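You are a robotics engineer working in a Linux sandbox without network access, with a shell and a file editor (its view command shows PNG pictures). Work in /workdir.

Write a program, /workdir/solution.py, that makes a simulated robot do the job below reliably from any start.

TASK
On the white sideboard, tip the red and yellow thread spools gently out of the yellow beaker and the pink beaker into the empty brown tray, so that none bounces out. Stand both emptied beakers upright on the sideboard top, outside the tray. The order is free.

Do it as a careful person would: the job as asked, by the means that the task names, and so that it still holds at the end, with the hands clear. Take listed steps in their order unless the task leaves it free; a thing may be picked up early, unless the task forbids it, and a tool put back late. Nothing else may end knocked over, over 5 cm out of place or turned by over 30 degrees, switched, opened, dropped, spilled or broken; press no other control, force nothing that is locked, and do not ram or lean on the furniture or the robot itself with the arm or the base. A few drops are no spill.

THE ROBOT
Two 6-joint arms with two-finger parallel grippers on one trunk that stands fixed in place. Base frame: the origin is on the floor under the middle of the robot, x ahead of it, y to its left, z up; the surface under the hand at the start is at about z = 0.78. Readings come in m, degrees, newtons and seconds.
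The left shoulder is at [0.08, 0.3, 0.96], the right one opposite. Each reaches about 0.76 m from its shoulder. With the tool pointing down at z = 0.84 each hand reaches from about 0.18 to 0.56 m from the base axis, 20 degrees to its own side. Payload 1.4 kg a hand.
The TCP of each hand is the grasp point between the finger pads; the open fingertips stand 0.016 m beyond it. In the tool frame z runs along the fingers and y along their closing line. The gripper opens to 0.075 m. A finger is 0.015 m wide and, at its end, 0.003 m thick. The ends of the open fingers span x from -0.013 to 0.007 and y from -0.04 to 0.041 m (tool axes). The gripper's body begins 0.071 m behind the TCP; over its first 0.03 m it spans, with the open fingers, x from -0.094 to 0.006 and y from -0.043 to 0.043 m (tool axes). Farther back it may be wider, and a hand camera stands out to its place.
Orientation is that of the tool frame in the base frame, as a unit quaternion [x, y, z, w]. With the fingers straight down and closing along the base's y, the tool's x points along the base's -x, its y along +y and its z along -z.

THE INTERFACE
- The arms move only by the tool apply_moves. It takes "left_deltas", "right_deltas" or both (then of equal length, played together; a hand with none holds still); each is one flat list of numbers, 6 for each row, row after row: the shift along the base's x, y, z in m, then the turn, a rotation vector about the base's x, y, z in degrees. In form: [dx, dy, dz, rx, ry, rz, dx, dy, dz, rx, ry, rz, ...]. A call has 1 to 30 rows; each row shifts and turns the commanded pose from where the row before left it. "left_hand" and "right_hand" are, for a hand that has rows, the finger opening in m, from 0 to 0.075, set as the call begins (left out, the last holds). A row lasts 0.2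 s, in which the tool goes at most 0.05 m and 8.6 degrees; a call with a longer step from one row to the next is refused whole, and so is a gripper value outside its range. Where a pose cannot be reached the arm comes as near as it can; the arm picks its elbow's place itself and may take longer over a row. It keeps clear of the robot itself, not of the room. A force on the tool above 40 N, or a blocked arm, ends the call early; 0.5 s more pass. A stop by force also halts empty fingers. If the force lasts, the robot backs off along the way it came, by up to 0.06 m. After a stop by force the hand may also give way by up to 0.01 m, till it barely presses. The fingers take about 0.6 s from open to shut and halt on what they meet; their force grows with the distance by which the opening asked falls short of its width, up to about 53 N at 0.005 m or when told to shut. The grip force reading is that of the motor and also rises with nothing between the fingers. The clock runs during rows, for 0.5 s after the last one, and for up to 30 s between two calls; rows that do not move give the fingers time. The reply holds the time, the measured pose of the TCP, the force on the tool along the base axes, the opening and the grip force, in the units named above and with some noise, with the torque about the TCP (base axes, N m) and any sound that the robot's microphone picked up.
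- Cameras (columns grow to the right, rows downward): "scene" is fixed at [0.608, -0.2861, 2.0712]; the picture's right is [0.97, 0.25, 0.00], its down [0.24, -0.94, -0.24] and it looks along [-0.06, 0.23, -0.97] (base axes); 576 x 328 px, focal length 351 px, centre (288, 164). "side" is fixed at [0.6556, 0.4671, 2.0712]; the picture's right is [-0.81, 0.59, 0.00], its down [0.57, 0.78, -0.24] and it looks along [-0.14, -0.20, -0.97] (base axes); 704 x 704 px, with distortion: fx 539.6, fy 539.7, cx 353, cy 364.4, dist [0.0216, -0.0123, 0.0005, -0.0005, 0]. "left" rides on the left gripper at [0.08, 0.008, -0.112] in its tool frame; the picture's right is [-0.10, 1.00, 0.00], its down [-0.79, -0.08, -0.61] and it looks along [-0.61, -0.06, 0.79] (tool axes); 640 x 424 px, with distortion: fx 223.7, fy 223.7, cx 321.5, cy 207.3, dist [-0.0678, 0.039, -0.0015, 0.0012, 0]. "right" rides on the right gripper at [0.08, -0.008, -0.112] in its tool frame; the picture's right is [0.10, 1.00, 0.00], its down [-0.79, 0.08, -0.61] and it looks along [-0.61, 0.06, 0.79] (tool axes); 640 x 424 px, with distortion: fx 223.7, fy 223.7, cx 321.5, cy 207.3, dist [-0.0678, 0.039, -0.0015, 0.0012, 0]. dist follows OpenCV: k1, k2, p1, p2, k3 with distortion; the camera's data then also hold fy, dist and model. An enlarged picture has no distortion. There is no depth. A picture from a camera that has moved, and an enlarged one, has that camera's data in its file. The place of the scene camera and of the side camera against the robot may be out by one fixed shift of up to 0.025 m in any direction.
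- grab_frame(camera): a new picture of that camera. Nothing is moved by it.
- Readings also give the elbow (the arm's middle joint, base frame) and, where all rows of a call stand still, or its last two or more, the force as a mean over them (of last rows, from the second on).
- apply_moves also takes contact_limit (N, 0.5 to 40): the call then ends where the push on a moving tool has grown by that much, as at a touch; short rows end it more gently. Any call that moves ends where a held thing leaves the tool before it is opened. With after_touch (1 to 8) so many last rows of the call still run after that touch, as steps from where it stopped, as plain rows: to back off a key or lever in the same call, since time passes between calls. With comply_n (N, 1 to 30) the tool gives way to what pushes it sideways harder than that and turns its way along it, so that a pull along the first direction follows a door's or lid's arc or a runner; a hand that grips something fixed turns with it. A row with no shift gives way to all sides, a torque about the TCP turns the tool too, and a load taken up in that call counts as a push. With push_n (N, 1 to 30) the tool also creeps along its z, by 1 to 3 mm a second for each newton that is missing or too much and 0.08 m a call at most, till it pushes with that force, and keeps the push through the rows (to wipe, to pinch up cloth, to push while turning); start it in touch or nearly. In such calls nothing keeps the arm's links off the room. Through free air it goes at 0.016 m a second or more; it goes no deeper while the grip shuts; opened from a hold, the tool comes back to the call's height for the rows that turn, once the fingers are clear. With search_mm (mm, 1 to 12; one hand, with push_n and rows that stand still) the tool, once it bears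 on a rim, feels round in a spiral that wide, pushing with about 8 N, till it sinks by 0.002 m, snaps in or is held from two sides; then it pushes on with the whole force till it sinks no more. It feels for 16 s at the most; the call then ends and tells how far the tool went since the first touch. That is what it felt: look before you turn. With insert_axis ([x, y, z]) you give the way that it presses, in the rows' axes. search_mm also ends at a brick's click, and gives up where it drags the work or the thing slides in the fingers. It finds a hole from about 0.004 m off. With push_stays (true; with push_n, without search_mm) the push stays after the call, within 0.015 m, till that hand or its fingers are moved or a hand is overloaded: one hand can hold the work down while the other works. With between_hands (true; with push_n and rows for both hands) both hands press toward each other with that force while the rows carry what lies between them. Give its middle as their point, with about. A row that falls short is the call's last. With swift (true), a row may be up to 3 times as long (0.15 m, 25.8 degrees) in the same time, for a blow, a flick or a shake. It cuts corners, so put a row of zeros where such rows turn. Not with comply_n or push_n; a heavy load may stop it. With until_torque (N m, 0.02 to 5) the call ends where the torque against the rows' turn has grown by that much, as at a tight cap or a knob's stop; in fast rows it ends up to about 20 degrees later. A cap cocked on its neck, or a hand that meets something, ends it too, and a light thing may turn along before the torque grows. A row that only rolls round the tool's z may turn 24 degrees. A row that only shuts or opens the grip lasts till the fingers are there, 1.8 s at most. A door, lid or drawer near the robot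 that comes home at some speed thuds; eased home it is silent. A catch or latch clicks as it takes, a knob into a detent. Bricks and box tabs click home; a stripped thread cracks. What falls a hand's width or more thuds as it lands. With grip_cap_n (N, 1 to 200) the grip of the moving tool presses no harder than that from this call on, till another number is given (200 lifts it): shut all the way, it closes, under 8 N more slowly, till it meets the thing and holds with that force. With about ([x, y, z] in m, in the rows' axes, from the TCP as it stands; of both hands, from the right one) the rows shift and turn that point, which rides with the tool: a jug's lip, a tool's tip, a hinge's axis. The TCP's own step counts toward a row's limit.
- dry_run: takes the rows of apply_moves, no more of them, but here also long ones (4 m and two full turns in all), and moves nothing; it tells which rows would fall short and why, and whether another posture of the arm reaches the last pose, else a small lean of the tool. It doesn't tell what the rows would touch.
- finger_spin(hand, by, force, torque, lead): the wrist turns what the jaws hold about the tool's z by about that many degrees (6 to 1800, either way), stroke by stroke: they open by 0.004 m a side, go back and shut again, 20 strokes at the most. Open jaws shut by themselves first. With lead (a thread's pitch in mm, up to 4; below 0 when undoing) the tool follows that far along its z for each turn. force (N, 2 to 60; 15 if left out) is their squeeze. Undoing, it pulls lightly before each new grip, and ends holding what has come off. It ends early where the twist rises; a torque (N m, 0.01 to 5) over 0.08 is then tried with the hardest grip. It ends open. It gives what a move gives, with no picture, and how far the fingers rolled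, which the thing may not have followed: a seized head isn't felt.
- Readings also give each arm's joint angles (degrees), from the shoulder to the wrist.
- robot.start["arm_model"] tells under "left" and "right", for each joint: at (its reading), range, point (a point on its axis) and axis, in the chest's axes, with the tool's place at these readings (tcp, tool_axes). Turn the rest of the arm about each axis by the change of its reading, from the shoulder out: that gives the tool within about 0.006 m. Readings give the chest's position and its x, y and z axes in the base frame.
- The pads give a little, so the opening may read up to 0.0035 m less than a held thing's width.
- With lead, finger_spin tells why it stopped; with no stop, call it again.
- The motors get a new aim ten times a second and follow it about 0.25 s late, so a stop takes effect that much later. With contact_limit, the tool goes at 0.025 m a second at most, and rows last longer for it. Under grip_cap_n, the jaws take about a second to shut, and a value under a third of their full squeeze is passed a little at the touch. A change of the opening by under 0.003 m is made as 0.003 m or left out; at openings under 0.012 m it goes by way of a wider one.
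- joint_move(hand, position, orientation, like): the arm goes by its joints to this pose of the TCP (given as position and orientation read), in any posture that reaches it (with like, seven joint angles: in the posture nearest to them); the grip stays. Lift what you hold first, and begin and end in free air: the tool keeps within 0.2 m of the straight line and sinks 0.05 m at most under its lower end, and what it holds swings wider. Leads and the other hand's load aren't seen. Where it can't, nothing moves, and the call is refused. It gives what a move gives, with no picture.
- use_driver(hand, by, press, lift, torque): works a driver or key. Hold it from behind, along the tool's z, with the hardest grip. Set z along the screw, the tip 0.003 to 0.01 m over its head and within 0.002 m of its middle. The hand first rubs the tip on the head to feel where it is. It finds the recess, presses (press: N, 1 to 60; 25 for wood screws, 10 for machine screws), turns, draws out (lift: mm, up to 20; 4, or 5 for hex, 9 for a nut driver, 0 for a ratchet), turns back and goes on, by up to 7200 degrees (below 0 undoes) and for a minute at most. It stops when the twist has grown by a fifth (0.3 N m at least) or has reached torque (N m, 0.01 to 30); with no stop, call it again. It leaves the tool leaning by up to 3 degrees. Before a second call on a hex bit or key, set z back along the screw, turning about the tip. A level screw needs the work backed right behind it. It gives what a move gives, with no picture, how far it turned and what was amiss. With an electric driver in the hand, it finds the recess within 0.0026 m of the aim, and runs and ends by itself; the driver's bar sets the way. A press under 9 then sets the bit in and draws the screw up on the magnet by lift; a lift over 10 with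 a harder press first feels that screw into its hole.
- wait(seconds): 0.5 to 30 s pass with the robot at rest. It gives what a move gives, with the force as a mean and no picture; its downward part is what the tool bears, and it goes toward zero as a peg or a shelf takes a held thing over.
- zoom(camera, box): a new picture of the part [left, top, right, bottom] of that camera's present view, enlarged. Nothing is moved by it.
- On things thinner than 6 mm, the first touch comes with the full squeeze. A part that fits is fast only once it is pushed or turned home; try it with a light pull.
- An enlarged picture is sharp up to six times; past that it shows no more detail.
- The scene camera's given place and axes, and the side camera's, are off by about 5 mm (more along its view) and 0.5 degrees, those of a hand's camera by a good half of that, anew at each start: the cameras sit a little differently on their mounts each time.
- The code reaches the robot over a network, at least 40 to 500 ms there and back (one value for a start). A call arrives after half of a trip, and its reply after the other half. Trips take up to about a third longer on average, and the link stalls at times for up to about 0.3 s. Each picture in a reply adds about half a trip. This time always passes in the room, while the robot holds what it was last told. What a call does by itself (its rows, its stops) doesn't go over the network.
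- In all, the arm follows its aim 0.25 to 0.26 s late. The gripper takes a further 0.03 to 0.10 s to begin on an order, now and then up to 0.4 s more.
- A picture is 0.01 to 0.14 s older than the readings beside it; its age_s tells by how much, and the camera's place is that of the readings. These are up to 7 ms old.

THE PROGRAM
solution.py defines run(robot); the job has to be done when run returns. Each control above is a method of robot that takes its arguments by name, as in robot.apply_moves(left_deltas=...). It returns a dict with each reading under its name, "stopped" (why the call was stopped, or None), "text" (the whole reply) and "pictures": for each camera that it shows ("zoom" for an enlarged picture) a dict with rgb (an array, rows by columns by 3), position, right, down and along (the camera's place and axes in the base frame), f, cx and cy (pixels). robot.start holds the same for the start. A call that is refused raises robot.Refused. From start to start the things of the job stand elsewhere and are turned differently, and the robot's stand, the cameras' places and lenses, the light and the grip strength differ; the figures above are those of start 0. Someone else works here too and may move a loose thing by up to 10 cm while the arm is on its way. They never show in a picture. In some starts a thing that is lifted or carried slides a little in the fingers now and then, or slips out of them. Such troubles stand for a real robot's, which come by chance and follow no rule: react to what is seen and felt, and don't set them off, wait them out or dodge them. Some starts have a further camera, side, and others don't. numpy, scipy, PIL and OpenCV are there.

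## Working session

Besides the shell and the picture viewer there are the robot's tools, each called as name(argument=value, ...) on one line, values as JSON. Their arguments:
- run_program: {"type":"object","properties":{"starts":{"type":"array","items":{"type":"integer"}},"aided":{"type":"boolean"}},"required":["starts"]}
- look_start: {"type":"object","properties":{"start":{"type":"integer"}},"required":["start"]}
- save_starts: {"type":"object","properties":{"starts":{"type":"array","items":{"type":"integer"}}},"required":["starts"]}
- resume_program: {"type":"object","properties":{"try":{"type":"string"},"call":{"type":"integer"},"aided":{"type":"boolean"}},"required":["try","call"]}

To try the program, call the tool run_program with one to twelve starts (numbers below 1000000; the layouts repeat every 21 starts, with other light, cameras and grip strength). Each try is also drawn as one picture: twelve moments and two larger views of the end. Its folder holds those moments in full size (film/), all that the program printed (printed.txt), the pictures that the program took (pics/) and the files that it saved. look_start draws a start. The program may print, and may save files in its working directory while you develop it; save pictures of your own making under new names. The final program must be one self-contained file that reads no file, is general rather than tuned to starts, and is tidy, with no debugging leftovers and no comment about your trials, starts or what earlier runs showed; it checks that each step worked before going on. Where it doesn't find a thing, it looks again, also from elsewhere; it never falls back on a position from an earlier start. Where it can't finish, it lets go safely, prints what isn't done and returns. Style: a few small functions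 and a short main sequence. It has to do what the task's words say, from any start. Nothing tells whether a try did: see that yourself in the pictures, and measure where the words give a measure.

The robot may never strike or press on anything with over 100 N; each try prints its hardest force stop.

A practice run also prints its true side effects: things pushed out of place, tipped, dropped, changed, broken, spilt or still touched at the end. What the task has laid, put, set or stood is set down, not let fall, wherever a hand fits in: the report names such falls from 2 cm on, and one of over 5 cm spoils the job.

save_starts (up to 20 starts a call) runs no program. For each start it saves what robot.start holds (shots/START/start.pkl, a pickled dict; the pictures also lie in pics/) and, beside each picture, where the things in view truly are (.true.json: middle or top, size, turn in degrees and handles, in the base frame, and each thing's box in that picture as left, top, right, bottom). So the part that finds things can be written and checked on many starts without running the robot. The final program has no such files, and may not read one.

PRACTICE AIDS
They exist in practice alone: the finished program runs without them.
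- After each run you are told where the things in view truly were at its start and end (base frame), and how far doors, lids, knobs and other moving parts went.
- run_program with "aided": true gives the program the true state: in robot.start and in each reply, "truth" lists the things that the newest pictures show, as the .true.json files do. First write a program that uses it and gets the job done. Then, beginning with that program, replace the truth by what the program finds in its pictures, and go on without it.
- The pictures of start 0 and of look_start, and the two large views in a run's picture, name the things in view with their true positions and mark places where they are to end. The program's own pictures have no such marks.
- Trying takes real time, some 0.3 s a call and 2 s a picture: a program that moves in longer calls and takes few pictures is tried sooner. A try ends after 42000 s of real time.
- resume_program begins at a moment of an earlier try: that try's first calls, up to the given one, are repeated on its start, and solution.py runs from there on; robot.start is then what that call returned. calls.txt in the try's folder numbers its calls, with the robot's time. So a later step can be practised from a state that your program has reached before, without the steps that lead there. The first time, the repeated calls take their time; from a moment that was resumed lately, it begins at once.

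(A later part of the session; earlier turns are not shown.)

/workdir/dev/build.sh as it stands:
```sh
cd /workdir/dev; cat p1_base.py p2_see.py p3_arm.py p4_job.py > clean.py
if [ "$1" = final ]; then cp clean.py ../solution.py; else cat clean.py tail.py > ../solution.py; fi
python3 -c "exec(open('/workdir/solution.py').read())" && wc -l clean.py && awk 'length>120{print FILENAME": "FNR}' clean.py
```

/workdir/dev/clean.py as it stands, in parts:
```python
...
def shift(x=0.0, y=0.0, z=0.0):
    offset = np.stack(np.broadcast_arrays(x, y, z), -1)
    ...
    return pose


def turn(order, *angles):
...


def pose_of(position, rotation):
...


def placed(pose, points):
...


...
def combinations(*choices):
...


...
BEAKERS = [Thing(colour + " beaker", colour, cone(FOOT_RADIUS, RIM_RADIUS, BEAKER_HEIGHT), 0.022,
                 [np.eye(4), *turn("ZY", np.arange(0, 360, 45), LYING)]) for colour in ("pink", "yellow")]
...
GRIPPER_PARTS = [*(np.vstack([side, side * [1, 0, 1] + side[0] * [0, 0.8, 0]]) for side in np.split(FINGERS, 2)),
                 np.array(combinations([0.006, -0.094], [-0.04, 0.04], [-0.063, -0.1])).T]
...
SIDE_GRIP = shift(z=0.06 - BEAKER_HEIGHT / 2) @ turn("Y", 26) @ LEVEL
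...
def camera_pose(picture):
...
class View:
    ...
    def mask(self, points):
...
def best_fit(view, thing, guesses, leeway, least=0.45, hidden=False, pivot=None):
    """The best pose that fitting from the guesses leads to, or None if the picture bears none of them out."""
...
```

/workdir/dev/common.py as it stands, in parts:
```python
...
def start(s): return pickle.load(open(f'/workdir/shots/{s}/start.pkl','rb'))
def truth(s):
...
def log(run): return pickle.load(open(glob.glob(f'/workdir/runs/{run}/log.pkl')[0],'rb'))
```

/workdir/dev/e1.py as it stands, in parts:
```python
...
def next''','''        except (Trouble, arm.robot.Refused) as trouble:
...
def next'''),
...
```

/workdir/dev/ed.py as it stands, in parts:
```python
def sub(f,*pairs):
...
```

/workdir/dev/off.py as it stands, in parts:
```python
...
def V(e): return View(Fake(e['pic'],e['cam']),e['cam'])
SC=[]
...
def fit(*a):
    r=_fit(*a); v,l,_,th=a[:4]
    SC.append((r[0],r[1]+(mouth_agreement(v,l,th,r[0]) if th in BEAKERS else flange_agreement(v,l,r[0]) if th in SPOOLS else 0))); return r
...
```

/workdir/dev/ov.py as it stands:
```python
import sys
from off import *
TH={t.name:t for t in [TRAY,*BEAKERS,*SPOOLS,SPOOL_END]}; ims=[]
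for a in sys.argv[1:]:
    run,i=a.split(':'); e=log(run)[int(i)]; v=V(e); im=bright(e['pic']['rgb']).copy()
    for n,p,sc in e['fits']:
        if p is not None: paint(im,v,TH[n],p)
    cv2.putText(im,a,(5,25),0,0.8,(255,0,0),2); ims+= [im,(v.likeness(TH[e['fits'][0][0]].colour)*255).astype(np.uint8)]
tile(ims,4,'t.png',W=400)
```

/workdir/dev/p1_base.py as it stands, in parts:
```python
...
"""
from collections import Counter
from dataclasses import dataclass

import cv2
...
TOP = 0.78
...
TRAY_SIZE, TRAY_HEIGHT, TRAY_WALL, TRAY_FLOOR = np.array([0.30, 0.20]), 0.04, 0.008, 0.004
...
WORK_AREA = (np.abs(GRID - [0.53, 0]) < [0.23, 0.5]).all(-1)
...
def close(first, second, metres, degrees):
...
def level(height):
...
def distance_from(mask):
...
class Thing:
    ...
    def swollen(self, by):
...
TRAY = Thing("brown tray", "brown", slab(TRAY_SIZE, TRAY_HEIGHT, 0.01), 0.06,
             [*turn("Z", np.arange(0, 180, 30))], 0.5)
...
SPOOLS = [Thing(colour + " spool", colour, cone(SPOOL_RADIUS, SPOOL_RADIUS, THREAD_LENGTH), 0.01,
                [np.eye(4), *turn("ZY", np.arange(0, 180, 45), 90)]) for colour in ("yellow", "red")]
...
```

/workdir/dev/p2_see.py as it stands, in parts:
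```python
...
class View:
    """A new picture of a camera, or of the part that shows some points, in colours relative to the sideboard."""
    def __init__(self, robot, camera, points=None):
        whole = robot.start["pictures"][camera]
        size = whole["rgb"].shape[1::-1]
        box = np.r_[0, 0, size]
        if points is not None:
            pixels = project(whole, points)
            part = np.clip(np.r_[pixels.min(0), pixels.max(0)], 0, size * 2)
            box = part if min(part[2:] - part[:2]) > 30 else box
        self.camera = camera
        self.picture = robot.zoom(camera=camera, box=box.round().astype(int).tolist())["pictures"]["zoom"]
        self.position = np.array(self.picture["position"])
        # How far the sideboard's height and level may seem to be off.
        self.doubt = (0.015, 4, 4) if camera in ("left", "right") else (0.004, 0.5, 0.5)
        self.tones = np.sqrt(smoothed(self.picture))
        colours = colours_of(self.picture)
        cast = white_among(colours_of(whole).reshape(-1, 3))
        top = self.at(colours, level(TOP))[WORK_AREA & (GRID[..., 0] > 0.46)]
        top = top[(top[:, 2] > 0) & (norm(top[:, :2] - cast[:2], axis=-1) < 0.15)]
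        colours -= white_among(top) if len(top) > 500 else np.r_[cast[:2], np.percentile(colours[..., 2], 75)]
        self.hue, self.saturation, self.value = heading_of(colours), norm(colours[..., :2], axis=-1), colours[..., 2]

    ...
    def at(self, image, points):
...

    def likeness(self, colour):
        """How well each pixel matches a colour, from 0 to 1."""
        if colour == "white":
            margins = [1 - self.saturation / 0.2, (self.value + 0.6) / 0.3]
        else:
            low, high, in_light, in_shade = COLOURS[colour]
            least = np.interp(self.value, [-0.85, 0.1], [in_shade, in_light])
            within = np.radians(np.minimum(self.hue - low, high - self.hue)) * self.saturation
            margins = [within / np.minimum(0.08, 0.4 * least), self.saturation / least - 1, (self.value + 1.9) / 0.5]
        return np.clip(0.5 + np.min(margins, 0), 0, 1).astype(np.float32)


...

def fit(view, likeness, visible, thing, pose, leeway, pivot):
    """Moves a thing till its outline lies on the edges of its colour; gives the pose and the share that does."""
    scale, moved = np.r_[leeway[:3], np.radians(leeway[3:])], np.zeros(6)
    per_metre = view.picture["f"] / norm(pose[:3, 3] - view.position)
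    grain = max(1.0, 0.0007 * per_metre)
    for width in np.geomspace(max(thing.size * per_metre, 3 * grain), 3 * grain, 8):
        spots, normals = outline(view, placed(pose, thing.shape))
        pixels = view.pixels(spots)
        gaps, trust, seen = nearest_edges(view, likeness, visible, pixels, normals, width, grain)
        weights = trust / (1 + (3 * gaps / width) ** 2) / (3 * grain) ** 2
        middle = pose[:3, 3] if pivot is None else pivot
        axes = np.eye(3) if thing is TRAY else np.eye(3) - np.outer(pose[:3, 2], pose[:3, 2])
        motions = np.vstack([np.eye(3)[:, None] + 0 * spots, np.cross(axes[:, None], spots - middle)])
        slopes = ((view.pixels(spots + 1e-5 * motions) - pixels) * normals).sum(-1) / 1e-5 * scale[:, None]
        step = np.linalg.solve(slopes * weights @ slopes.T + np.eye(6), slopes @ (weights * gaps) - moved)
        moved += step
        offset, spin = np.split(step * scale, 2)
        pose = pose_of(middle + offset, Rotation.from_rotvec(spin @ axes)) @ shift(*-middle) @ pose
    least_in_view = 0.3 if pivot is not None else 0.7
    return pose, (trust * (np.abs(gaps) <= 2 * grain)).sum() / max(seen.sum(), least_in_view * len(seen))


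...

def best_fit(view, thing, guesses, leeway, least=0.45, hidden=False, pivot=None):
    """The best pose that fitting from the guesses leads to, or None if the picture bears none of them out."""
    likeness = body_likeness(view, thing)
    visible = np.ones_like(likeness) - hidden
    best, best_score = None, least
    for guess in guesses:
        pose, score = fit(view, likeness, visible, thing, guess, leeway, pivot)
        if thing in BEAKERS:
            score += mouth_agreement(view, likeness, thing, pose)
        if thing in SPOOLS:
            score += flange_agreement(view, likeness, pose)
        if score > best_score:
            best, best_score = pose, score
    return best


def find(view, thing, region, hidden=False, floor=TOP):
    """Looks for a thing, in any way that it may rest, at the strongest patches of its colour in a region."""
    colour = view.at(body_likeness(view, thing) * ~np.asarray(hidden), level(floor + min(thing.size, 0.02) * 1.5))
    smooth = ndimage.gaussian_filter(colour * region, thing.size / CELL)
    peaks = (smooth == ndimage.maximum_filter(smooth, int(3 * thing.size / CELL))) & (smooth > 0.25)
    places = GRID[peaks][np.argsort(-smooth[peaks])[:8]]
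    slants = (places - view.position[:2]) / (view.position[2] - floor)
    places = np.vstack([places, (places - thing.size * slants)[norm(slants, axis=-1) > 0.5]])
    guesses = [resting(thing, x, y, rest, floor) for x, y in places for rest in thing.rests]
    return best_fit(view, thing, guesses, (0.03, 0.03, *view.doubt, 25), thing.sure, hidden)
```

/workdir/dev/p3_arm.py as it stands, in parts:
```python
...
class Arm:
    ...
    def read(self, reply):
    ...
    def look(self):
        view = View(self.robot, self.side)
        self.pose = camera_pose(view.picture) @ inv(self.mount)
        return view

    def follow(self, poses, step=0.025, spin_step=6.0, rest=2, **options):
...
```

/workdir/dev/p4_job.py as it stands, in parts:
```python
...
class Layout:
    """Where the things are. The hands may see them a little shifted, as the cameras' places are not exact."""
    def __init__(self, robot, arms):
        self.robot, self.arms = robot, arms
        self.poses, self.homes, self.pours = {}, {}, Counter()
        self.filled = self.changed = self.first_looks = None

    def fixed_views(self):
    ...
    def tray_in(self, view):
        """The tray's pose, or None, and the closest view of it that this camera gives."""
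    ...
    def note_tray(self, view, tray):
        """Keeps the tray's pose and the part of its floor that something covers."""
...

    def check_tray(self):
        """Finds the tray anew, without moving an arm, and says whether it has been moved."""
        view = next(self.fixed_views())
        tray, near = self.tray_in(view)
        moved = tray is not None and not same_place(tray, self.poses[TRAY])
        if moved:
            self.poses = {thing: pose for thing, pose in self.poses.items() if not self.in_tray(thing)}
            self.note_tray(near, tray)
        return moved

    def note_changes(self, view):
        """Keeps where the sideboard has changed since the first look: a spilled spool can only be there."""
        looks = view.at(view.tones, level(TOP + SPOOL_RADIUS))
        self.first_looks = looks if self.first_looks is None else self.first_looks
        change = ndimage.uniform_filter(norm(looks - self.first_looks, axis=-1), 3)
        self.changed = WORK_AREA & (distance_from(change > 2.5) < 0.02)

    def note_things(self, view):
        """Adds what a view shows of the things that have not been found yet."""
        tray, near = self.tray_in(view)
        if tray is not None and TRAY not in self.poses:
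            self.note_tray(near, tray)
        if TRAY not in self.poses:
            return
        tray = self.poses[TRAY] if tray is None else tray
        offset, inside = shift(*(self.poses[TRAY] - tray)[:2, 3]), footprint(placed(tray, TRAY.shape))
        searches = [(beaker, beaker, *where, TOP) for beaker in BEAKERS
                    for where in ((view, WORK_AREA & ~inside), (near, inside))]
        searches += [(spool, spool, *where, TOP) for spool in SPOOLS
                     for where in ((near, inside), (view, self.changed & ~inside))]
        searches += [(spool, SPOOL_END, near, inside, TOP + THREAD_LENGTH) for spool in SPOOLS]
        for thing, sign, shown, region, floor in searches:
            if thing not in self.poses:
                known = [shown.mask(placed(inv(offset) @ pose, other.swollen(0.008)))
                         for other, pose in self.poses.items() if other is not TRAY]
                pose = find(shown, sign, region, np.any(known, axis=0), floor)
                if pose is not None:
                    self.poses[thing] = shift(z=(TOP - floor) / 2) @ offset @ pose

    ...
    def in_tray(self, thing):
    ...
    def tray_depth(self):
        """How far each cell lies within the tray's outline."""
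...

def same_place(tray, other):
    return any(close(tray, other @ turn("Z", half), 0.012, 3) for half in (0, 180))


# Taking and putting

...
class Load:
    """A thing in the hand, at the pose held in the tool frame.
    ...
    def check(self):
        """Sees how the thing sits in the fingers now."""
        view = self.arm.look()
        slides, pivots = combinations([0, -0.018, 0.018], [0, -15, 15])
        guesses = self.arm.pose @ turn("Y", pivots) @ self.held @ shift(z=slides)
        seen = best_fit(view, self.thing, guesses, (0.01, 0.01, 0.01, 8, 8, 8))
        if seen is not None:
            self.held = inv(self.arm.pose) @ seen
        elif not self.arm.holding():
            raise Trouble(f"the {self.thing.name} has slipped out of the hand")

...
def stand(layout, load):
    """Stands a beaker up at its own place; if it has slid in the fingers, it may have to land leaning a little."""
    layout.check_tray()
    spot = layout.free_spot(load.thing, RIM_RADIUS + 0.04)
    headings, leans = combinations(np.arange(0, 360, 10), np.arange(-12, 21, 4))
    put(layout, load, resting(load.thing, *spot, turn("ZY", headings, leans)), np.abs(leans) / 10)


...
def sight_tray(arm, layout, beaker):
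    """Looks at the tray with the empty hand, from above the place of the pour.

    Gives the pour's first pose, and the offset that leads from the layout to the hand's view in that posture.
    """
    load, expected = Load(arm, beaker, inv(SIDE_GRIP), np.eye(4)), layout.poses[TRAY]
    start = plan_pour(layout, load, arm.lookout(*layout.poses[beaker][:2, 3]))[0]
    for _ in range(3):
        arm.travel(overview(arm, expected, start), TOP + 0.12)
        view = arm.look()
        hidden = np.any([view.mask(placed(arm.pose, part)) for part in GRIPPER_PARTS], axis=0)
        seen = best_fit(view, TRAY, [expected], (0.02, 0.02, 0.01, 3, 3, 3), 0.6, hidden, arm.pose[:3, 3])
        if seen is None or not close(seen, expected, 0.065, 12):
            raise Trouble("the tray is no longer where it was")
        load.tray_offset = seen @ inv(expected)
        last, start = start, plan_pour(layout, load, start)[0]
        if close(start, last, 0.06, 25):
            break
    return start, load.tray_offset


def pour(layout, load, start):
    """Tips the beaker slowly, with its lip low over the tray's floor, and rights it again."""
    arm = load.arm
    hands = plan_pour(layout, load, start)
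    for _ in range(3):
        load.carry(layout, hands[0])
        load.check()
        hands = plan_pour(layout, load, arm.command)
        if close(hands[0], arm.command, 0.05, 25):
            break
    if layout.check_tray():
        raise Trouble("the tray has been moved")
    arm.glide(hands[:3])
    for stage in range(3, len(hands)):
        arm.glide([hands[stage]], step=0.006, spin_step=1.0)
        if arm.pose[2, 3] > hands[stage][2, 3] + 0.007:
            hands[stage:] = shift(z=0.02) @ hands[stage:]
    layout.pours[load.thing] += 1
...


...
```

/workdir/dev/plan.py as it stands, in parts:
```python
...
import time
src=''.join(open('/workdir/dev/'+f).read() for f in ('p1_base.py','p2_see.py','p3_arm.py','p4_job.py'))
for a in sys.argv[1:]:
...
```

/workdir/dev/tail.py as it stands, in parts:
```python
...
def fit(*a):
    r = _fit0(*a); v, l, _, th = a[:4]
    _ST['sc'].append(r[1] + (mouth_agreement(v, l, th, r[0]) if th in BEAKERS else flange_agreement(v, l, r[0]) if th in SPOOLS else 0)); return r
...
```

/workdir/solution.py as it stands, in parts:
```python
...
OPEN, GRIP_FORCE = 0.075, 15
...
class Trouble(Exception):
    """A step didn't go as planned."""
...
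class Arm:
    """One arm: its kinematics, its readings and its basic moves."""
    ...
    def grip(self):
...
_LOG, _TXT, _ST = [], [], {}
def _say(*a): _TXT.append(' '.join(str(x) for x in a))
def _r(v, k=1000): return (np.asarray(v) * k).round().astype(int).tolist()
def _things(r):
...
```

View /workdir/dev/t.png

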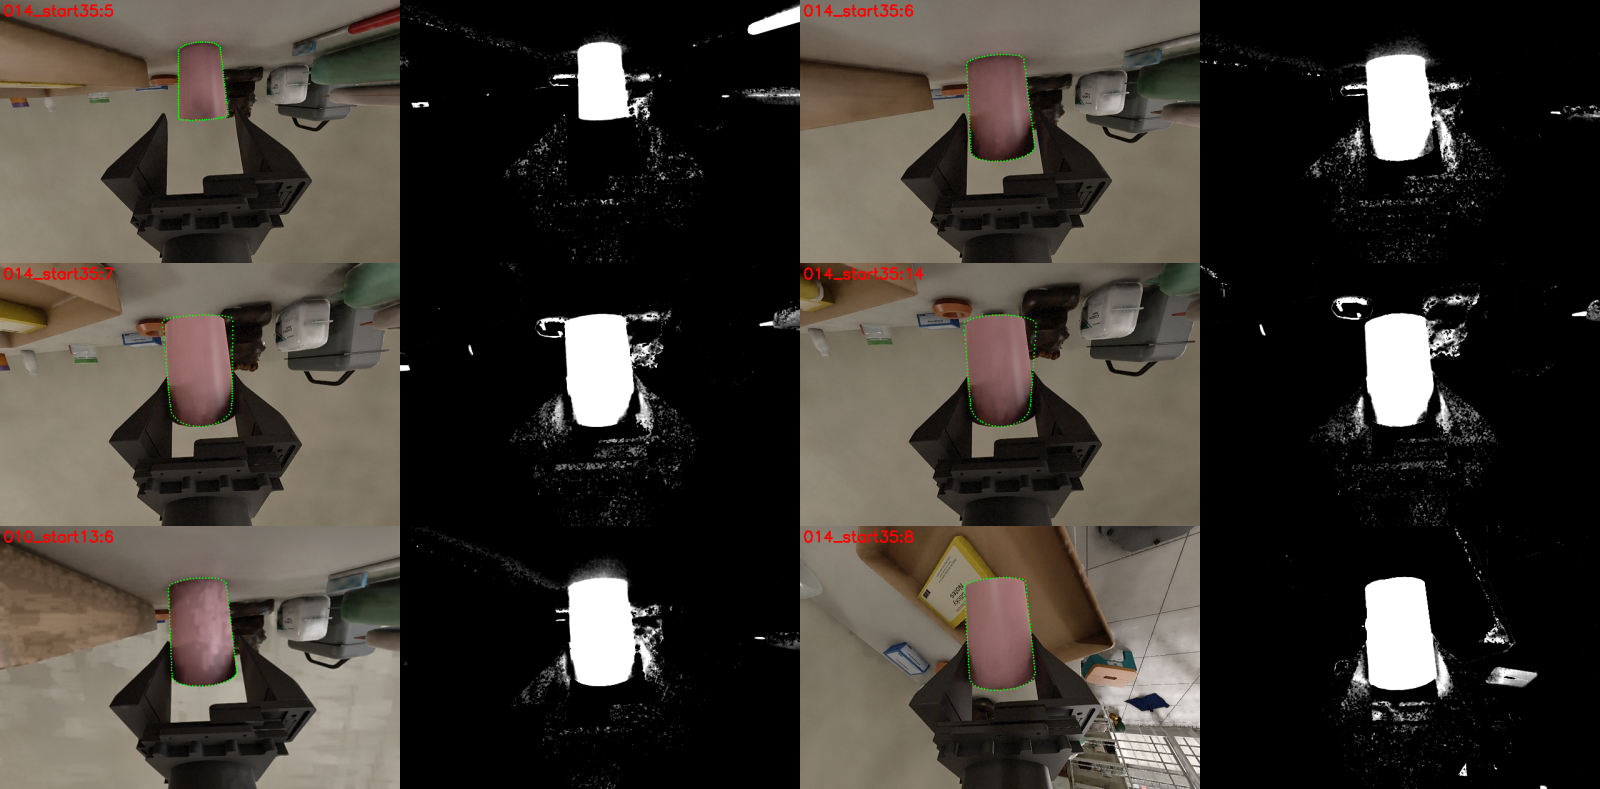

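```bash
cd /workdir/dev && cat > ck.py <<'E'
import sys
from off import *
cases=[]
for r in sorted(glob.glob('/workdir/runs/*/log.pkl')):
    name=r.split('/')[-2]
    if name[:3] not in ('009','010','014'): continue
    L=pickle.load(open(r,'rb')); st=start(int(name.split('start')[1])%21); n=0
    for i,e in enumerate(L):
        if e['tag']=='look/check' and 'beaker' in e['fits'][0][0]:
            n+=1
            if n>6: break
            tool=pose_of(st[e['cam']+'_position'],Rotation.from_quat(st[e['cam']+'_orientation'])); P=camera_pose(e['pic'])@inv(inv(tool)@camera_pose(st['pictures'][e['cam']]))
            ts=[t for t in e['truth'] if 'beaker' in t['name']]
            if ts: cases.append((name,i,e,P,min(ts,key=lambda t:norm(P[:3,3]-t['centre']))))
pickle.dump(cases,open('/tmp/ck.pkl','wb')); print(len(cases))
E
python3 ck.py; cat > ck2.py <<'E'
import sys
from off import *
from multiprocessing import Pool
cases=pickle.load(open('/tmp/ck.pkl','rb'))
_bl=body_likeness; G={}
def body_likeness(view,thing): return G['f'](view,thing,_bl(view,thing))
def inside(v,th,l): return v.mask(placed(G['g'],th.shape))&(l>0.5)
def gate(k): return lambda v,th,l: (l*np.clip((v.value-np.median(v.value[inside(v,th,l)])+k)/0.4+.5,0,1)).astype(np.float32)
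def gate2(k,s):
    def f(v,th,l):
        m=inside(v,th,l); return np.minimum(gate(k)(v,th,l),np.clip((v.saturation/np.median(v.saturation[m])-s)/0.3+.5,0,1)).astype(np.float32)
    return f
variants=[lambda v,th,l:l,gate(1.1),gate(.8),gate(.6),gate2(.9,.4),gate2(.9,.55)]
def one(c):
    name,i,e,P,t=c; v=V(e); th=[b for b in BEAKERS if b.name==e['fits'][0][0]][0]; row=[]
    sl,pv=combinations([0,-0.018,0.018],[0,-15,15]); gs=P@turn('Y',pv)@inv(SIDE_GRIP)@shift(z=sl); G['g']=gs[0]
    for f in variants:
        G['f']=f; SC.clear(); p=best_fit(v,th,gs,(0.01,0.01,0.01,8,8,8),0.0); d=SIDE_GRIP@inv(P)@p
        row.append((max(s for _,s in SC),np.degrees(np.arcsin(d[0,2])),np.degrees(np.arccos(p[2,2]))-t['tilt'],t['tilt'],th is BEAKERS[0]))
    return row
R=np.array(Pool(4).map(one,cases))
for j in range(len(variants)):
    for col in (1,0):
        r=R[R[:,0,4]==col,j]; print(j,'pink' if col else 'yell','score',np.percentile(r[:,0],[0,10,50]).round(2),'pivot',np.percentile(r[:,1],[0,5,50,95,100]).round(),'|tilt err|',np.percentile(np.abs(r[:,2]),[50,90,100]).round(1))
for c,r in zip(cases,R):
    if np.ptp(r[:,1])>8: print(c[0],c[1],r[0,3],*[f'{x[0]:.2f}/{x[1]:.0f}' for x in r])
E
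nproc; OMP_NUM_THREADS=1 timeout 560 python3 ck2.py
```

```text
144
2
0 pink score [0.52 0.61 0.79] pivot [-8. -3.  3.  6. 23.] |tilt err| [ 3.3  6.3 26.2]
0 yell score [0.51 0.65 0.79] pivot [-5. -2.  3.  6.  7.] |tilt err| [2.1 5.6 7.2]
1 pink score [0.52 0.61 0.79] pivot [-8. -3.  3.  6. 23.] |tilt err| [ 3.3  6.3 26.2]
1 yell score [0.51 0.65 0.79] pivot [-5. -2.  3.  6.  7.] |tilt err| [2.1 5.6 7.2]
2 pink score [0.52 0.61 0.79] pivot [-8. -3.  3.  6. 23.] |tilt err| [ 3.3  6.3 26.2]
2 yell score [0.51 0.65 0.79] pivot [-5. -2.  3.  6.  7.] |tilt err| [2.1 5.6 7.2]
3 pink score [0.52 0.61 0.79] pivot [-8. -3.  3.  6. 23.] |tilt err| [ 3.3  6.3 26.2]
3 yell score [0.51 0.65 0.79] pivot [-5. -2.  3.  6.  7.] |tilt err| [2.1 5.6 7.2]
4 pink score [0.52 0.61 0.79] pivot [-8. -3.  3.  6. 23.] |tilt err| [ 3.3  6.3 26.2]
4 yell score [0.51 0.65 0.79] pivot [-5. -2.  3.  6.  7.] |tilt err| [2.1 5.6 7.2]
5 pink score [0.52 0.61 0.79] pivot [-8. -3.  3.  6. 23.] |tilt err| [ 3.3  6.3 26.2]
5 yell score [0.51 0.65 0.79] pivot [-5. -2.  3.  6.  7.] |tilt err| [2.1 5.6 7.2]
```

```bash
cd /workdir/dev && sed -i "s/^def inside/import off; off.body_likeness=body_likeness\ndef inside/" ck2.py && OMP_NUM_THREADS=1 timeout 560 python3 ck2.py
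```

```text
0 pink score [0.52 0.61 0.79] pivot [-8. -3.  3.  6. 23.] |tilt err| [ 3.3  6.3 26.2]
0 yell score [0.51 0.65 0.79] pivot [-5. -2.  3.  6.  7.] |tilt err| [2.1 5.6 7.2]
1 pink score [0.51 0.55 0.72] pivot [-9. -3.  4.  5. 26.] |tilt err| [ 3.3  6.4 30. ]
1 yell score [0.42 0.58 0.74] pivot [-3. -0.  3.  7. 24.] |tilt err| [ 2.6  5.2 25. ]
2 pink score [0.47 0.52 0.65] pivot [-7. -5.  3. 23. 28.] |tilt err| [ 3.4 14.2 31. ]
2 yell score [0.35 0.5  0.7 ] pivot [-1.  1.  3. 15. 28.] |tilt err| [ 3.2  8.3 26.5]
3 pink score [0.42 0.47 0.6 ] pivot [-9. -3.  3. 25. 31.] |tilt err| [ 3.8 17.9 33.5]
3 yell score [0.3  0.46 0.65] pivot [-6. -0.  3. 13. 29.] |tilt err| [ 2.7  7.8 27.1]
4 pink score [0.5  0.53 0.68] pivot [-7. -5.  3. 23. 28.] |tilt err| [ 3.1 10.1 31. ]
4 yell score [0.38 0.53 0.69] pivot [-4.  0.  2.  8. 13.] |tilt err| [ 2.5  5.  14.6]
5 pink score [0.51 0.54 0.68] pivot [-7. -4.  3. 17. 27.] |tilt err| [ 2.7  6.7 30.1]
5 yell score [0.37 0.49 0.66] pivot [-5. -1.  2.  7. 16.] |tilt err| [ 2.2  4.5 13.8]
009_start1 13 5.0 0.60/6 0.54/5 0.50/5 0.45/21 0.52/5 0.51/5
009_start12 8 2.0 0.76/5 0.59/5 0.58/13 0.53/7 0.60/13 0.59/5
009_start12 15 1.0 0.72/5 0.60/4 0.62/16 0.57/19 0.58/4 0.59/4
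009_start2 6 2.0 0.69/4 0.61/5 0.57/24 0.55/15 0.54/23 0.55/4
009_start2 17 2.0 0.70/3 0.58/2 0.56/22 0.55/12 0.52/2 0.52/-1
009_start5 6 2.0 0.63/5 0.56/26 0.60/28 0.55/30 0.61/28 0.63/27
009_start5 10 74.0 0.68/3 0.61/2 0.56/2 0.50/23 0.58/2 0.59/2
009_start5 17 75.0 0.66/4 0.58/3 0.52/3 0.48/9 0.53/-1 0.54/1
009_start8 13 1.0 0.67/5 0.64/5 0.55/5 0.50/14 0.57/3 0.59/3
010_start10 12 8.0 0.80/-3 0.79/1 0.74/-7 0.71/-2 0.74/-7 0.75/1
010_start16 27 2.0 0.57/3 0.48/3 0.44/28 0.41/29 0.42/8 0.39/16
010_start2 7 2.0 0.72/6 0.61/5 0.57/13 0.57/16 0.53/4 0.55/4
010_start2 13 2.0 0.66/4 0.55/4 0.58/25 0.57/24 0.54/25 0.55/8
010_start2 22 77.0 0.81/6 0.68/24 0.65/25 0.65/26 0.66/3 0.60/3
010_start5 7 2.0 0.70/6 0.53/4 0.54/23 0.52/25 0.59/26 0.56/26
010_start5 12 5.0 0.64/4 0.58/25 0.50/23 0.49/26 0.54/23 0.55/22
014_start23 12 0.0 0.79/4 0.65/4 0.57/4 0.58/11 0.61/4 0.61/3
014_start23 20 2.0 0.63/3 0.56/3 0.50/3 0.42/12 0.53/2 0.52/7
014_start23 21 77.0 0.67/4 0.67/4 0.64/28 0.54/4 0.68/3 0.67/3
014_start25 12 8.0 0.66/1 0.61/-9 0.58/-6 0.55/-5 0.59/-6 0.58/-6
014_start25 20 1.0 0.65/-0 0.60/3 0.57/15 0.46/16 0.49/12 0.45/9
014_start25 25 5.0 0.66/1 0.61/-3 0.55/4 0.47/11 0.50/-4 0.43/-5
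014_start35 7 1.0 0.54/23 0.51/4 0.55/22 0.49/25 0.52/17 0.52/17
014_start35 14 6.0 0.52/4 0.54/22 0.52/21 0.42/31 0.55/19 0.56/19
014_start35 22 2.0 0.51/1 0.42/13 0.35/4 0.30/-6 0.38/0 0.37/-1
014_start38 13 4.0 0.68/5 0.55/-1 0.55/11 0.52/28 0.53/9 0.54/9
014_start38 22 77.0 0.75/0 0.84/12 0.76/13 0.69/13 0.79/13 0.77/13
014_start41 7 2.0 0.73/4 0.59/5 0.49/1 0.52/17 0.52/4 0.53/4
014_start41 12 4.0 0.61/4 0.53/4 0.51/3 0.47/19 0.53/3 0.54/3
014_start41 20 1.0 0.67/3 0.58/4 0.50/13 0.44/3 0.54/4 0.50/3
```

```bash
cd /workdir/dev && cat > ck2.py <<'E'
import sys
from off import *
import off
from multiprocessing import Pool
cases=pickle.load(open('/tmp/ck.pkl','rb'))
variants=[(0,8,0),(1,8,0),(1,3,0),(0,8,.005),(1,8,.005),(1,3,.005)]
def one(c):
    name,i,e,P,t=c; v=V(e); th=[b for b in BEAKERS if b.name==e['fits'][0][0]][0]; row=[]
    sl,pv=combinations([0,-0.018,0.018],[0,-15,15]); gs=P@turn('Y',pv)@inv(SIDE_GRIP)@shift(z=sl)
    hid=np.any([v.mask(placed(P,part)) for part in GRIPPER_PARTS],axis=0); cache={}
    for h,lw,pen in variants:
        if (h,lw) not in cache:
            SC.clear(); best_fit(v,th,gs,(0.01,0.01,0.01,lw,lw,lw),0.0,hid if h else False); cache[h,lw]=list(SC)
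        piv=lambda p: np.degrees(np.arcsin((SIDE_GRIP@inv(P)@p)[0,2]))
        p,s=max(cache[h,lw],key=lambda x:x[1]-pen*abs(piv(x[0])))
        alt=max([x[1] for x in cache[h,lw] if abs(piv(x[0]))>14],default=0)
        row.append((s,piv(p),np.degrees(np.arccos(p[2,2]))-t['tilt'],t['tilt'],th is BEAKERS[0],s-alt))
    return row
R=np.array(Pool(2).map(one,cases))
for j in range(len(variants)):
    for col in (1,0):
        r=R[R[:,0,4]==col,j]; print(variants[j],'pink' if col else 'yell','score',np.percentile(r[:,0],[0,10,50]).round(2),'pivot',np.percentile(r[:,1],[0,5,50,95,100]).round(),'|tilt err|',np.percentile(np.abs(r[:,2]),[50,90,100]).round(1),'margin',np.percentile(r[:,5],[0,5,20]).round(2))
for c,r in zip(cases,R):
    if np.ptp(r[:,1])>8: print(c[0],c[1],r[0,3],*[f'{x[0]:.2f}/{x[1]:.0f}' for x in r])
E
OMP_NUM_THREADS=1 timeout 560 python3 ck2.py
```

```text
(0, 8, 0) pink score [0.52 0.61 0.79] pivot [-8. -3.  3.  6. 23.] |tilt err| [ 3.3  6.3 26.2] margin [0.   0.13 0.24]
(0, 8, 0) yell score [0.51 0.65 0.79] pivot [-5. -2.  3.  6.  7.] |tilt err| [2.1 5.6 7.2] margin [0.1  0.23 0.32]
(1, 8, 0) pink score [0.64 0.74 0.85] pivot [-12.  -2.   3.   5.   7.] |tilt err| [ 3.1  5.3 10.4] margin [0.04 0.17 0.34]
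(1, 8, 0) yell score [0.61 0.76 0.86] pivot [-3. -2.  3.  4.  6.] |tilt err| [2.5 4.8 8.3] margin [0.05 0.22 0.31]
(1, 3, 0) pink score [0.59 0.73 0.84] pivot [-15.  -2.   1.  10.  12.] |tilt err| [ 1.8  5.  13.1] margin [0.   0.18 0.75]
(1, 3, 0) yell score [0.59 0.75 0.86] pivot [-2. -1.  0.  1. 10.] |tilt err| [1.3 3.6 8.5] margin [0.06 0.22 0.34]
(0, 8, 0.005) pink score [0.52 0.61 0.79] pivot [-8. -3.  3.  6.  8.] |tilt err| [2.4 5.6 9.1] margin [-0.01  0.13  0.24]
(0, 8, 0.005) yell score [0.51 0.65 0.79] pivot [-2. -2.  2.  5.  7.] |tilt err| [1.8 5.1 7.2] margin [0.1  0.22 0.32]
(1, 8, 0.005) pink score [0.63 0.72 0.85] pivot [-6. -2.  1.  4.  7.] |tilt err| [1.9 4.9 9.2] margin [0.02 0.17 0.33]
(1, 8, 0.005) yell score [0.61 0.76 0.86] pivot [-3. -2.  0.  4.  5.] |tilt err| [1.5 4.6 8.3] margin [0.05 0.22 0.31]
(1, 3, 0.005) pink score [0.58 0.73 0.84] pivot [-3. -2.  1.  2. 12.] |tilt err| [ 1.6  4.4 12.6] margin [-0.01  0.18  0.75]
(1, 3, 0.005) yell score [0.59 0.75 0.86] pivot [-2. -1.  0.  1.  3.] |tilt err| [1.1 3.6 6.8] margin [0.06 0.22 0.34]
009_start10 6 1.0 0.80/4 0.83/4 0.80/10 0.80/4 0.83/2 0.79/1
009_start12 8 2.0 0.76/5 0.79/3 0.79/10 0.76/5 0.79/1 0.78/2
010_start13 13 7.0 0.81/-8 0.85/-12 0.82/-15 0.81/-8 0.83/-6 0.81/-3
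010_start17 7 1.0 0.61/6 0.68/5 0.70/12 0.61/6 0.67/3 0.70/12
010_start2 7 2.0 0.72/6 0.81/4 0.80/10 0.72/6 0.80/1 0.80/1
010_start20 51 1.0 0.73/6 0.83/6 0.83/10 0.72/2 0.82/2 0.82/3
014_start21 7 2.0 0.76/4 0.86/4 0.86/10 0.75/2 0.86/4 0.84/1
014_start21 12 3.0 0.72/6 0.78/6 0.74/11 0.72/6 0.77/3 0.74/1
014_start25 8 70.0 0.80/1 0.80/-8 0.80/-1 0.80/1 0.80/0 0.80/-1
014_start35 7 1.0 0.54/23 0.65/7 0.60/1 0.52/5 0.63/3 0.60/1
014_start41 8 74.0 0.57/8 0.65/7 0.61/12 0.57/8 0.65/7 0.58/1
```

```bash
cd /workdir/dev && grep -E "fixed_views/check_tray" ../runs/014*/log.txt | awk '{print $1,$2,$8}' | sed 's/..\/runs\///; s/\/log.txt://' | awk '$3<0.6' | head -20 | tr '\n' ';'; python3 ov.py $(grep -E "fixed_views/check_tray" ../runs/014*/log.txt | awk '$8<0.6{print $1 $2}' | sed 's/..\/runs\///; s/\/log.txt:#/:/' | head -8)
```

```text
014_start21 #9 0.34;014_start21 #22 0.33;014_start23 #9 0.36;014_start23 #22 0.39;014_start25 #9 0.25;014_start25 #22 0.25;014_start29 #23 0.31;014_start35 #10 0.52;014_start38 #10 0.39;014_start41 #9 0.38;014_start41 #22 0.28;
```

View /workdir/dev/t.png

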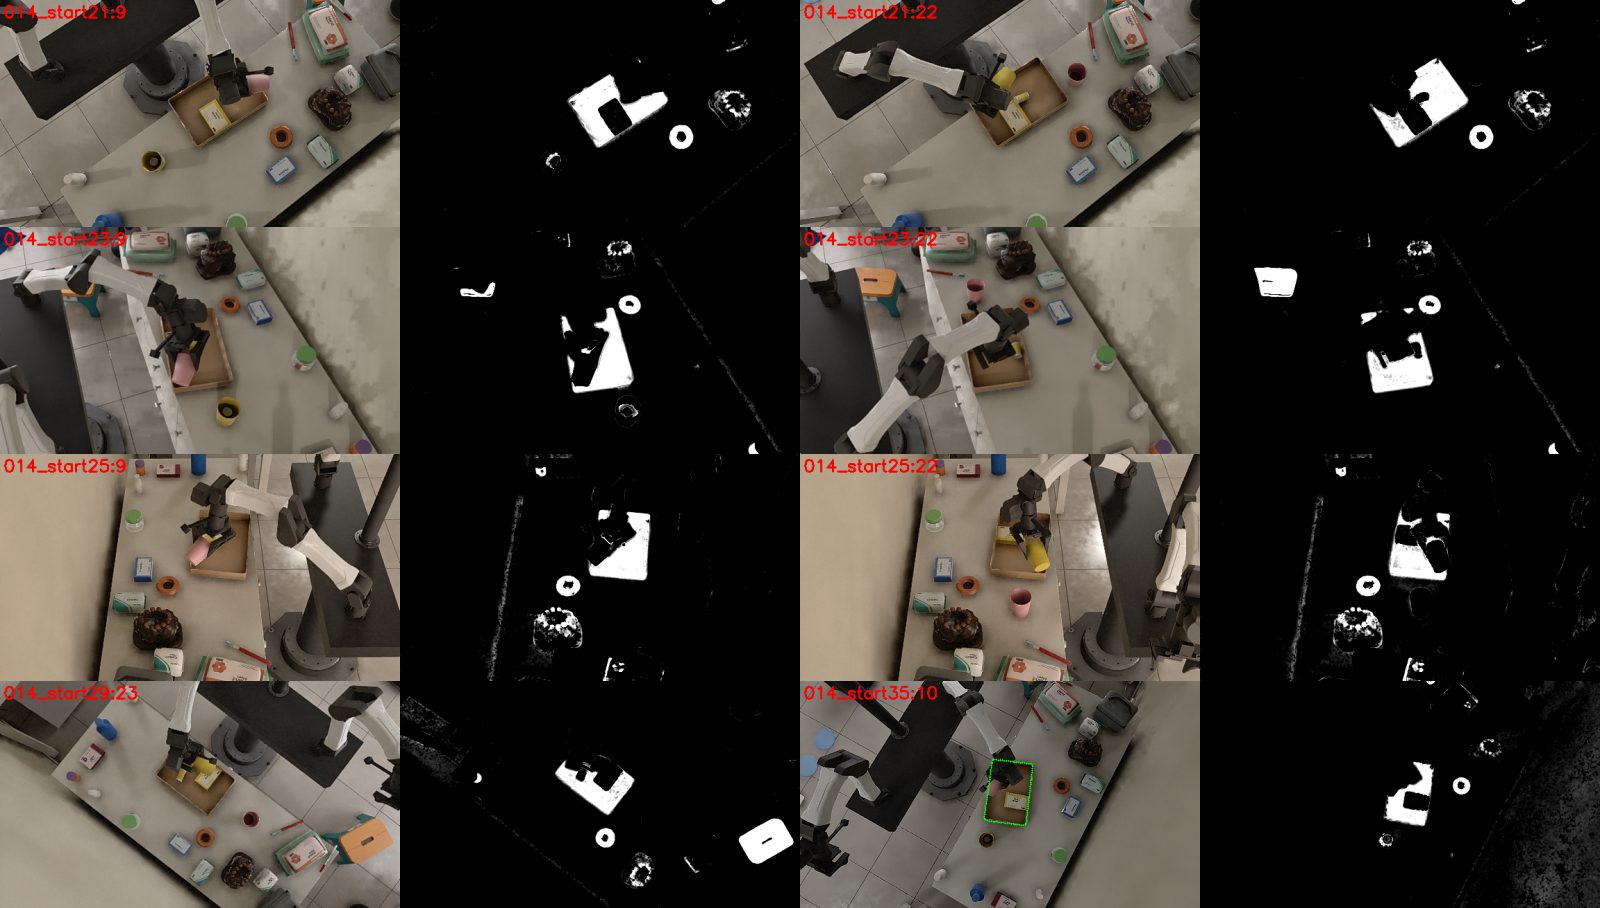

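```bash
cd /workdir/dev && cat > e3.py <<'E'
from ed import sub
sub('p2_see.py',
('''        self.position = np.array(self.picture["position"])
''','''        self.position = np.array(self.picture["position"])
        self.hidden = np.zeros(self.picture["rgb"].shape[:2], bool)
'''),
('''    def likeness(self, colour):''','''    def hiding(self, bodies):
        """The same view, with the parts left out that some bodies cover."""
        view = copy(self)
        view.hidden = np.any([self.hidden, *map(self.mask, bodies)], axis=0)
        return view

    def likeness(self, colour):'''),
('''def fit(view, likeness, visible, thing, pose, leeway, pivot):''','''def fit(view, likeness, thing, pose, leeway, pivot):'''),
('''    grain = max(1.0, 0.0007 * per_metre)
''','''    grain, visible = max(1.0, 0.0007 * per_metre), (~view.hidden).astype(np.float32)
'''),
('''def best_fit(view, thing, guesses, leeway, least=0.45, hidden=False, pivot=None):
    """The best pose that fitting from the guesses leads to, or None if the picture bears none of them out."""
    likeness = body_likeness(view, thing)
    visible = np.ones_like(likeness) - hidden
''','''def best_fit(view, thing, guesses, leeway, least=0.45, pivot=None, inertia=0.0):
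    """The best pose that fitting from the guesses leads to, or None if the picture bears none of them out.

    With inertia, a pose scores the less the farther its axis is turned from that of the first guess.
    """
    likeness = body_likeness(view, thing)
'''),
('''        pose, score = fit(view, likeness, visible, thing, guess, leeway, pivot)
''','''        pose, score = fit(view, likeness, thing, guess, leeway, pivot)
        score -= inertia * norm((pose - guesses[0])[:3, 2])
'''),
('def find(view, thing, region, hidden=False, floor=TOP):','def find(view, thing, region, floor=TOP):'),
('~np.asarray(hidden)','~view.hidden'),
('25), thing.sure, hidden)','25), thing.sure)'))
sub('p1_base.py',('from collections import Counter\n','from collections import Counter\nfrom copy import copy\n'))
sub('p3_arm.py',('''@ inv(self.mount)
        return view
''','''@ inv(self.mount)
        return view.hiding([placed(self.pose, part) for part in GRIPPER_PARTS])
'''))
sub('p4_job.py',
('self.filled = self.changed = self.first_looks = None','self.filled = self.changed = self.first_looks = self.brown = None'),
('''    def check_tray(self):
        """Finds the tray anew, without moving an arm, and says whether it has been moved."""
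        view = next(self.fixed_views())
        tray, near = self.tray_in(view)
        moved = tray is not None and not same_place(tray, self.poses[TRAY])
        if moved:
            self.poses = {thing: pose for thing, pose in self.poses.items() if not self.in_tray(thing)}
            self.note_tray(near, tray)
        return moved
''','''    def tray_moved(self):
        """Whether brown has come up beside the tray since the survey; an arm in the way can only hide some."""
        view = next(self.fixed_views()).hiding(self.bodies(0.01))
        new = view.at((view.likeness(TRAY.colour) - self.brown) * ~view.hidden, level(TOP + TRAY_HEIGHT / 2)) > 0.6
        return ndimage.binary_opening(new & (self.tray_depth() > -0.08), np.ones((3, 3))).sum() > 40

    def follow_tray(self):
        """Finds the tray anew if it has been moved, without moving an arm."""
        if self.tray_moved():
            tray, near = self.tray_in(next(self.fixed_views()))
            if tray is not None:
                self.poses = {thing: pose for thing, pose in self.poses.items() if not self.in_tray(thing)}
                self.note_tray(near, tray)

    def bodies(self, margin, without=None):
        return [placed(pose, thing.swollen(margin)) for thing, pose in self.poses.items() if thing is not without]
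'''),
('''        self.changed = WORK_AREA & (distance_from(change > 2.5) < 0.02)
''','''        self.changed = WORK_AREA & (distance_from(change > 2.5) < 0.02)
        self.brown = view.likeness(TRAY.colour)
'''),
('''                known = [shown.mask(placed(inv(offset) @ pose, other.swollen(0.008)))
                         for other, pose in self.poses.items() if other is not TRAY]
                pose = find(shown, sign, region, np.any(known, axis=0), floor)
''','''                known = [placed(inv(offset), body) for body in self.bodies(0.008, without=TRAY)]
                pose = find(shown.hiding(known), sign, region, floor)
'''),
('''

def same_place(tray, other):
    return any(close(tray, other @ turn("Z", half), 0.012, 3) for half in (0, 180))
''',''),
('(0.01, 0.01, 0.01, 8, 8, 8))','(0.01, 0.01, 0.01, 8, 8, 8), inertia=0.3)'),
('''        view = arm.look()
        hidden = np.any([view.mask(placed(arm.pose, part)) for part in GRIPPER_PARTS], axis=0)
        seen = best_fit(view, TRAY, [expected], (0.02, 0.02, 0.01, 3, 3, 3), 0.6, hidden, arm.pose[:3, 3])
''','''        seen = best_fit(arm.look(), TRAY, [expected], (0.02, 0.02, 0.01, 3, 3, 3), 0.6, pivot=arm.pose[:3, 3])
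'''),
('    if layout.check_tray():','    if layout.tray_moved():'),
('layout.check_tray()','layout.follow_tray()'))
sub('tail.py',('v, l, _, th = a[:4]','v, l, th = a[:3]'))
sub('off.py',('v,l,_,th=a[:4]','v,l,th=a[:3]'))
E
python3 e3.py && sh build.sh && cat > tm.py <<'E'
import sys; sys.argv=['x']
exec(open('plan.py').read().split("if __name__")[0])
class Fake:
    def __init__(s,pic,cam): s.pic=pic; s.start={'pictures':{cam:pic}}
    def zoom(s,**k): return {'pictures':{'zoom':s.pic}}
def V(e): return View(Fake(e['pic'],e['cam']),e['cam'])
TH={t.name:t for t in [TRAY,*BEAKERS,*SPOOLS]}; rng=np.random.default_rng(0); fa=[]; hit={.02:[],.03:[],.05:[],.1:[]}
def area(lay,v):
    v=v.hiding(lay.bodies(0.01)); new=v.at((v.likeness('brown')-lay.brown)*~v.hidden,level(TOP+TRAY_HEIGHT/2))>0.6
    return ndimage.binary_opening(new&(lay.tray_depth()>-0.08),np.ones((3,3))).sum()
for r in sorted(glob.glob('/workdir/runs/*/log.pkl')):
    name=r.split('/')[-2]
    if name[:3] not in ('009','010','014'): continue
    lay=Layout(None,[])
    for i,e in enumerate(pickle.load(open(r,'rb'))):
        if e['cam']!='scene': continue
        if e['tag']=='fixed_views/all_views':
            ref=V(e); lay.brown=ref.likeness('brown'); lay.poses={TH[n]:p for n,p,s in e['fits'] if p is not None and n in TH}
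        if e['tag']=='fixed_views/check_tray':
            v=V(e); a=area(lay,v); fa.append(a)
            if a>10: print(name,i,a)
            for d in hit:
                h=rng.uniform(0,360); D=shift(*(turn('Z',h)[:2,0]*d)); l2=Layout(None,[]); l2.poses={**lay.poses,TRAY:D@lay.poses[TRAY]}
                m=v.mask(placed(lay.poses[TRAY],TRAY.swollen(.004))); l2.brown=np.maximum(lay.brown*~m,v.mask(placed(l2.poses[TRAY],TRAY.shape))).astype(np.float32)
                hit[d].append(area(l2,v))
print('unmoved',len(fa),max(fa),{d:(np.mean(np.array(h)>40).round(2),np.percentile(h,[0,5,50])) for d,h in hit.items()})
E
python3 tm.py
```

```text
967 clean.py
unmoved 109 9 {0.02: (np.float64(0.28), array([0., 0., 0.])), 0.03: (np.float64(0.95), array([  0.,  52., 201.])), 0.05: (np.float64(0.99), array([ 38. , 207.2, 522. ])), 0.1: (np.float64(1.0), array([ 57. , 387.4, 991. ]))}
```

```bash
cd /workdir/dev && sed -i 's/np.ones((3, 3))).sum() > 40/np.ones((3, 3))).sum() > 25/' p4_job.py && cat > stage.py <<'E'

# ---- practice only: lets go of the load during one carry, to exercise the recovery steps
_PLAN = PLAN
_carry0, _follow0 = Load.carry, Arm.follow
def _carry(s, layout, goal):
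    _ST['carries'] = _ST.get('carries', 0) + 1
    _ST['drop'] = _ST['scenario'][1] if _ST['carries'] == _ST['scenario'][0] else None
    _carry0(s, layout, goal)
def _follow(s, poses, *a, **k):
    part = _ST.pop('drop', None)
    if part is None: return _follow0(s, poses, *a, **k)
    _follow0(s, poses[:int(part * len(poses))], *a, **k)
    _follow0(s, [], rest=5, **{s.side + '_hand': OPEN}); s.grip()
    _say('  STAGED drop', [(t['name'], _r(t['centre']), t['tilt']) for t in _things(_ST['reply']) if 'beaker' in t['name'] or 'spool' in t['name']])
    raise Trouble('staged drop')
Load.carry, Arm.follow = _carry, _follow
_run1 = run
def run(robot):
    c = [t for t in _things(robot.start) if 'tray' in t['name']][0]['centre']
    _ST['scenario'] = min(_PLAN, key=lambda p: norm(np.subtract(p[0], c)))[1]
    _run1(robot)
E
cat > mkstage.py <<'E'
# usage: mkstage.py start:carry:part ...
import sys,os
from common import *
plan=[]
for a in sys.argv[1:]:
    s,n,p=a.split(':'); plan.append(([t for t in truth(int(s)%21) if 'tray' in t['name']][0]['centre'],(int(n),float(p))))
os.system('sh /workdir/dev/build.sh')
open('/workdir/solution.py','a').write(open('/workdir/dev/stage.py').read().replace('= PLAN','= '+repr(plan)))
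E
python3 mkstage.py 22:1:0.0 24:1:0.3 26:1:0.6 27:1:1.0 28:2:0.5 30:4:0.4
```

```text
967 clean.py
```

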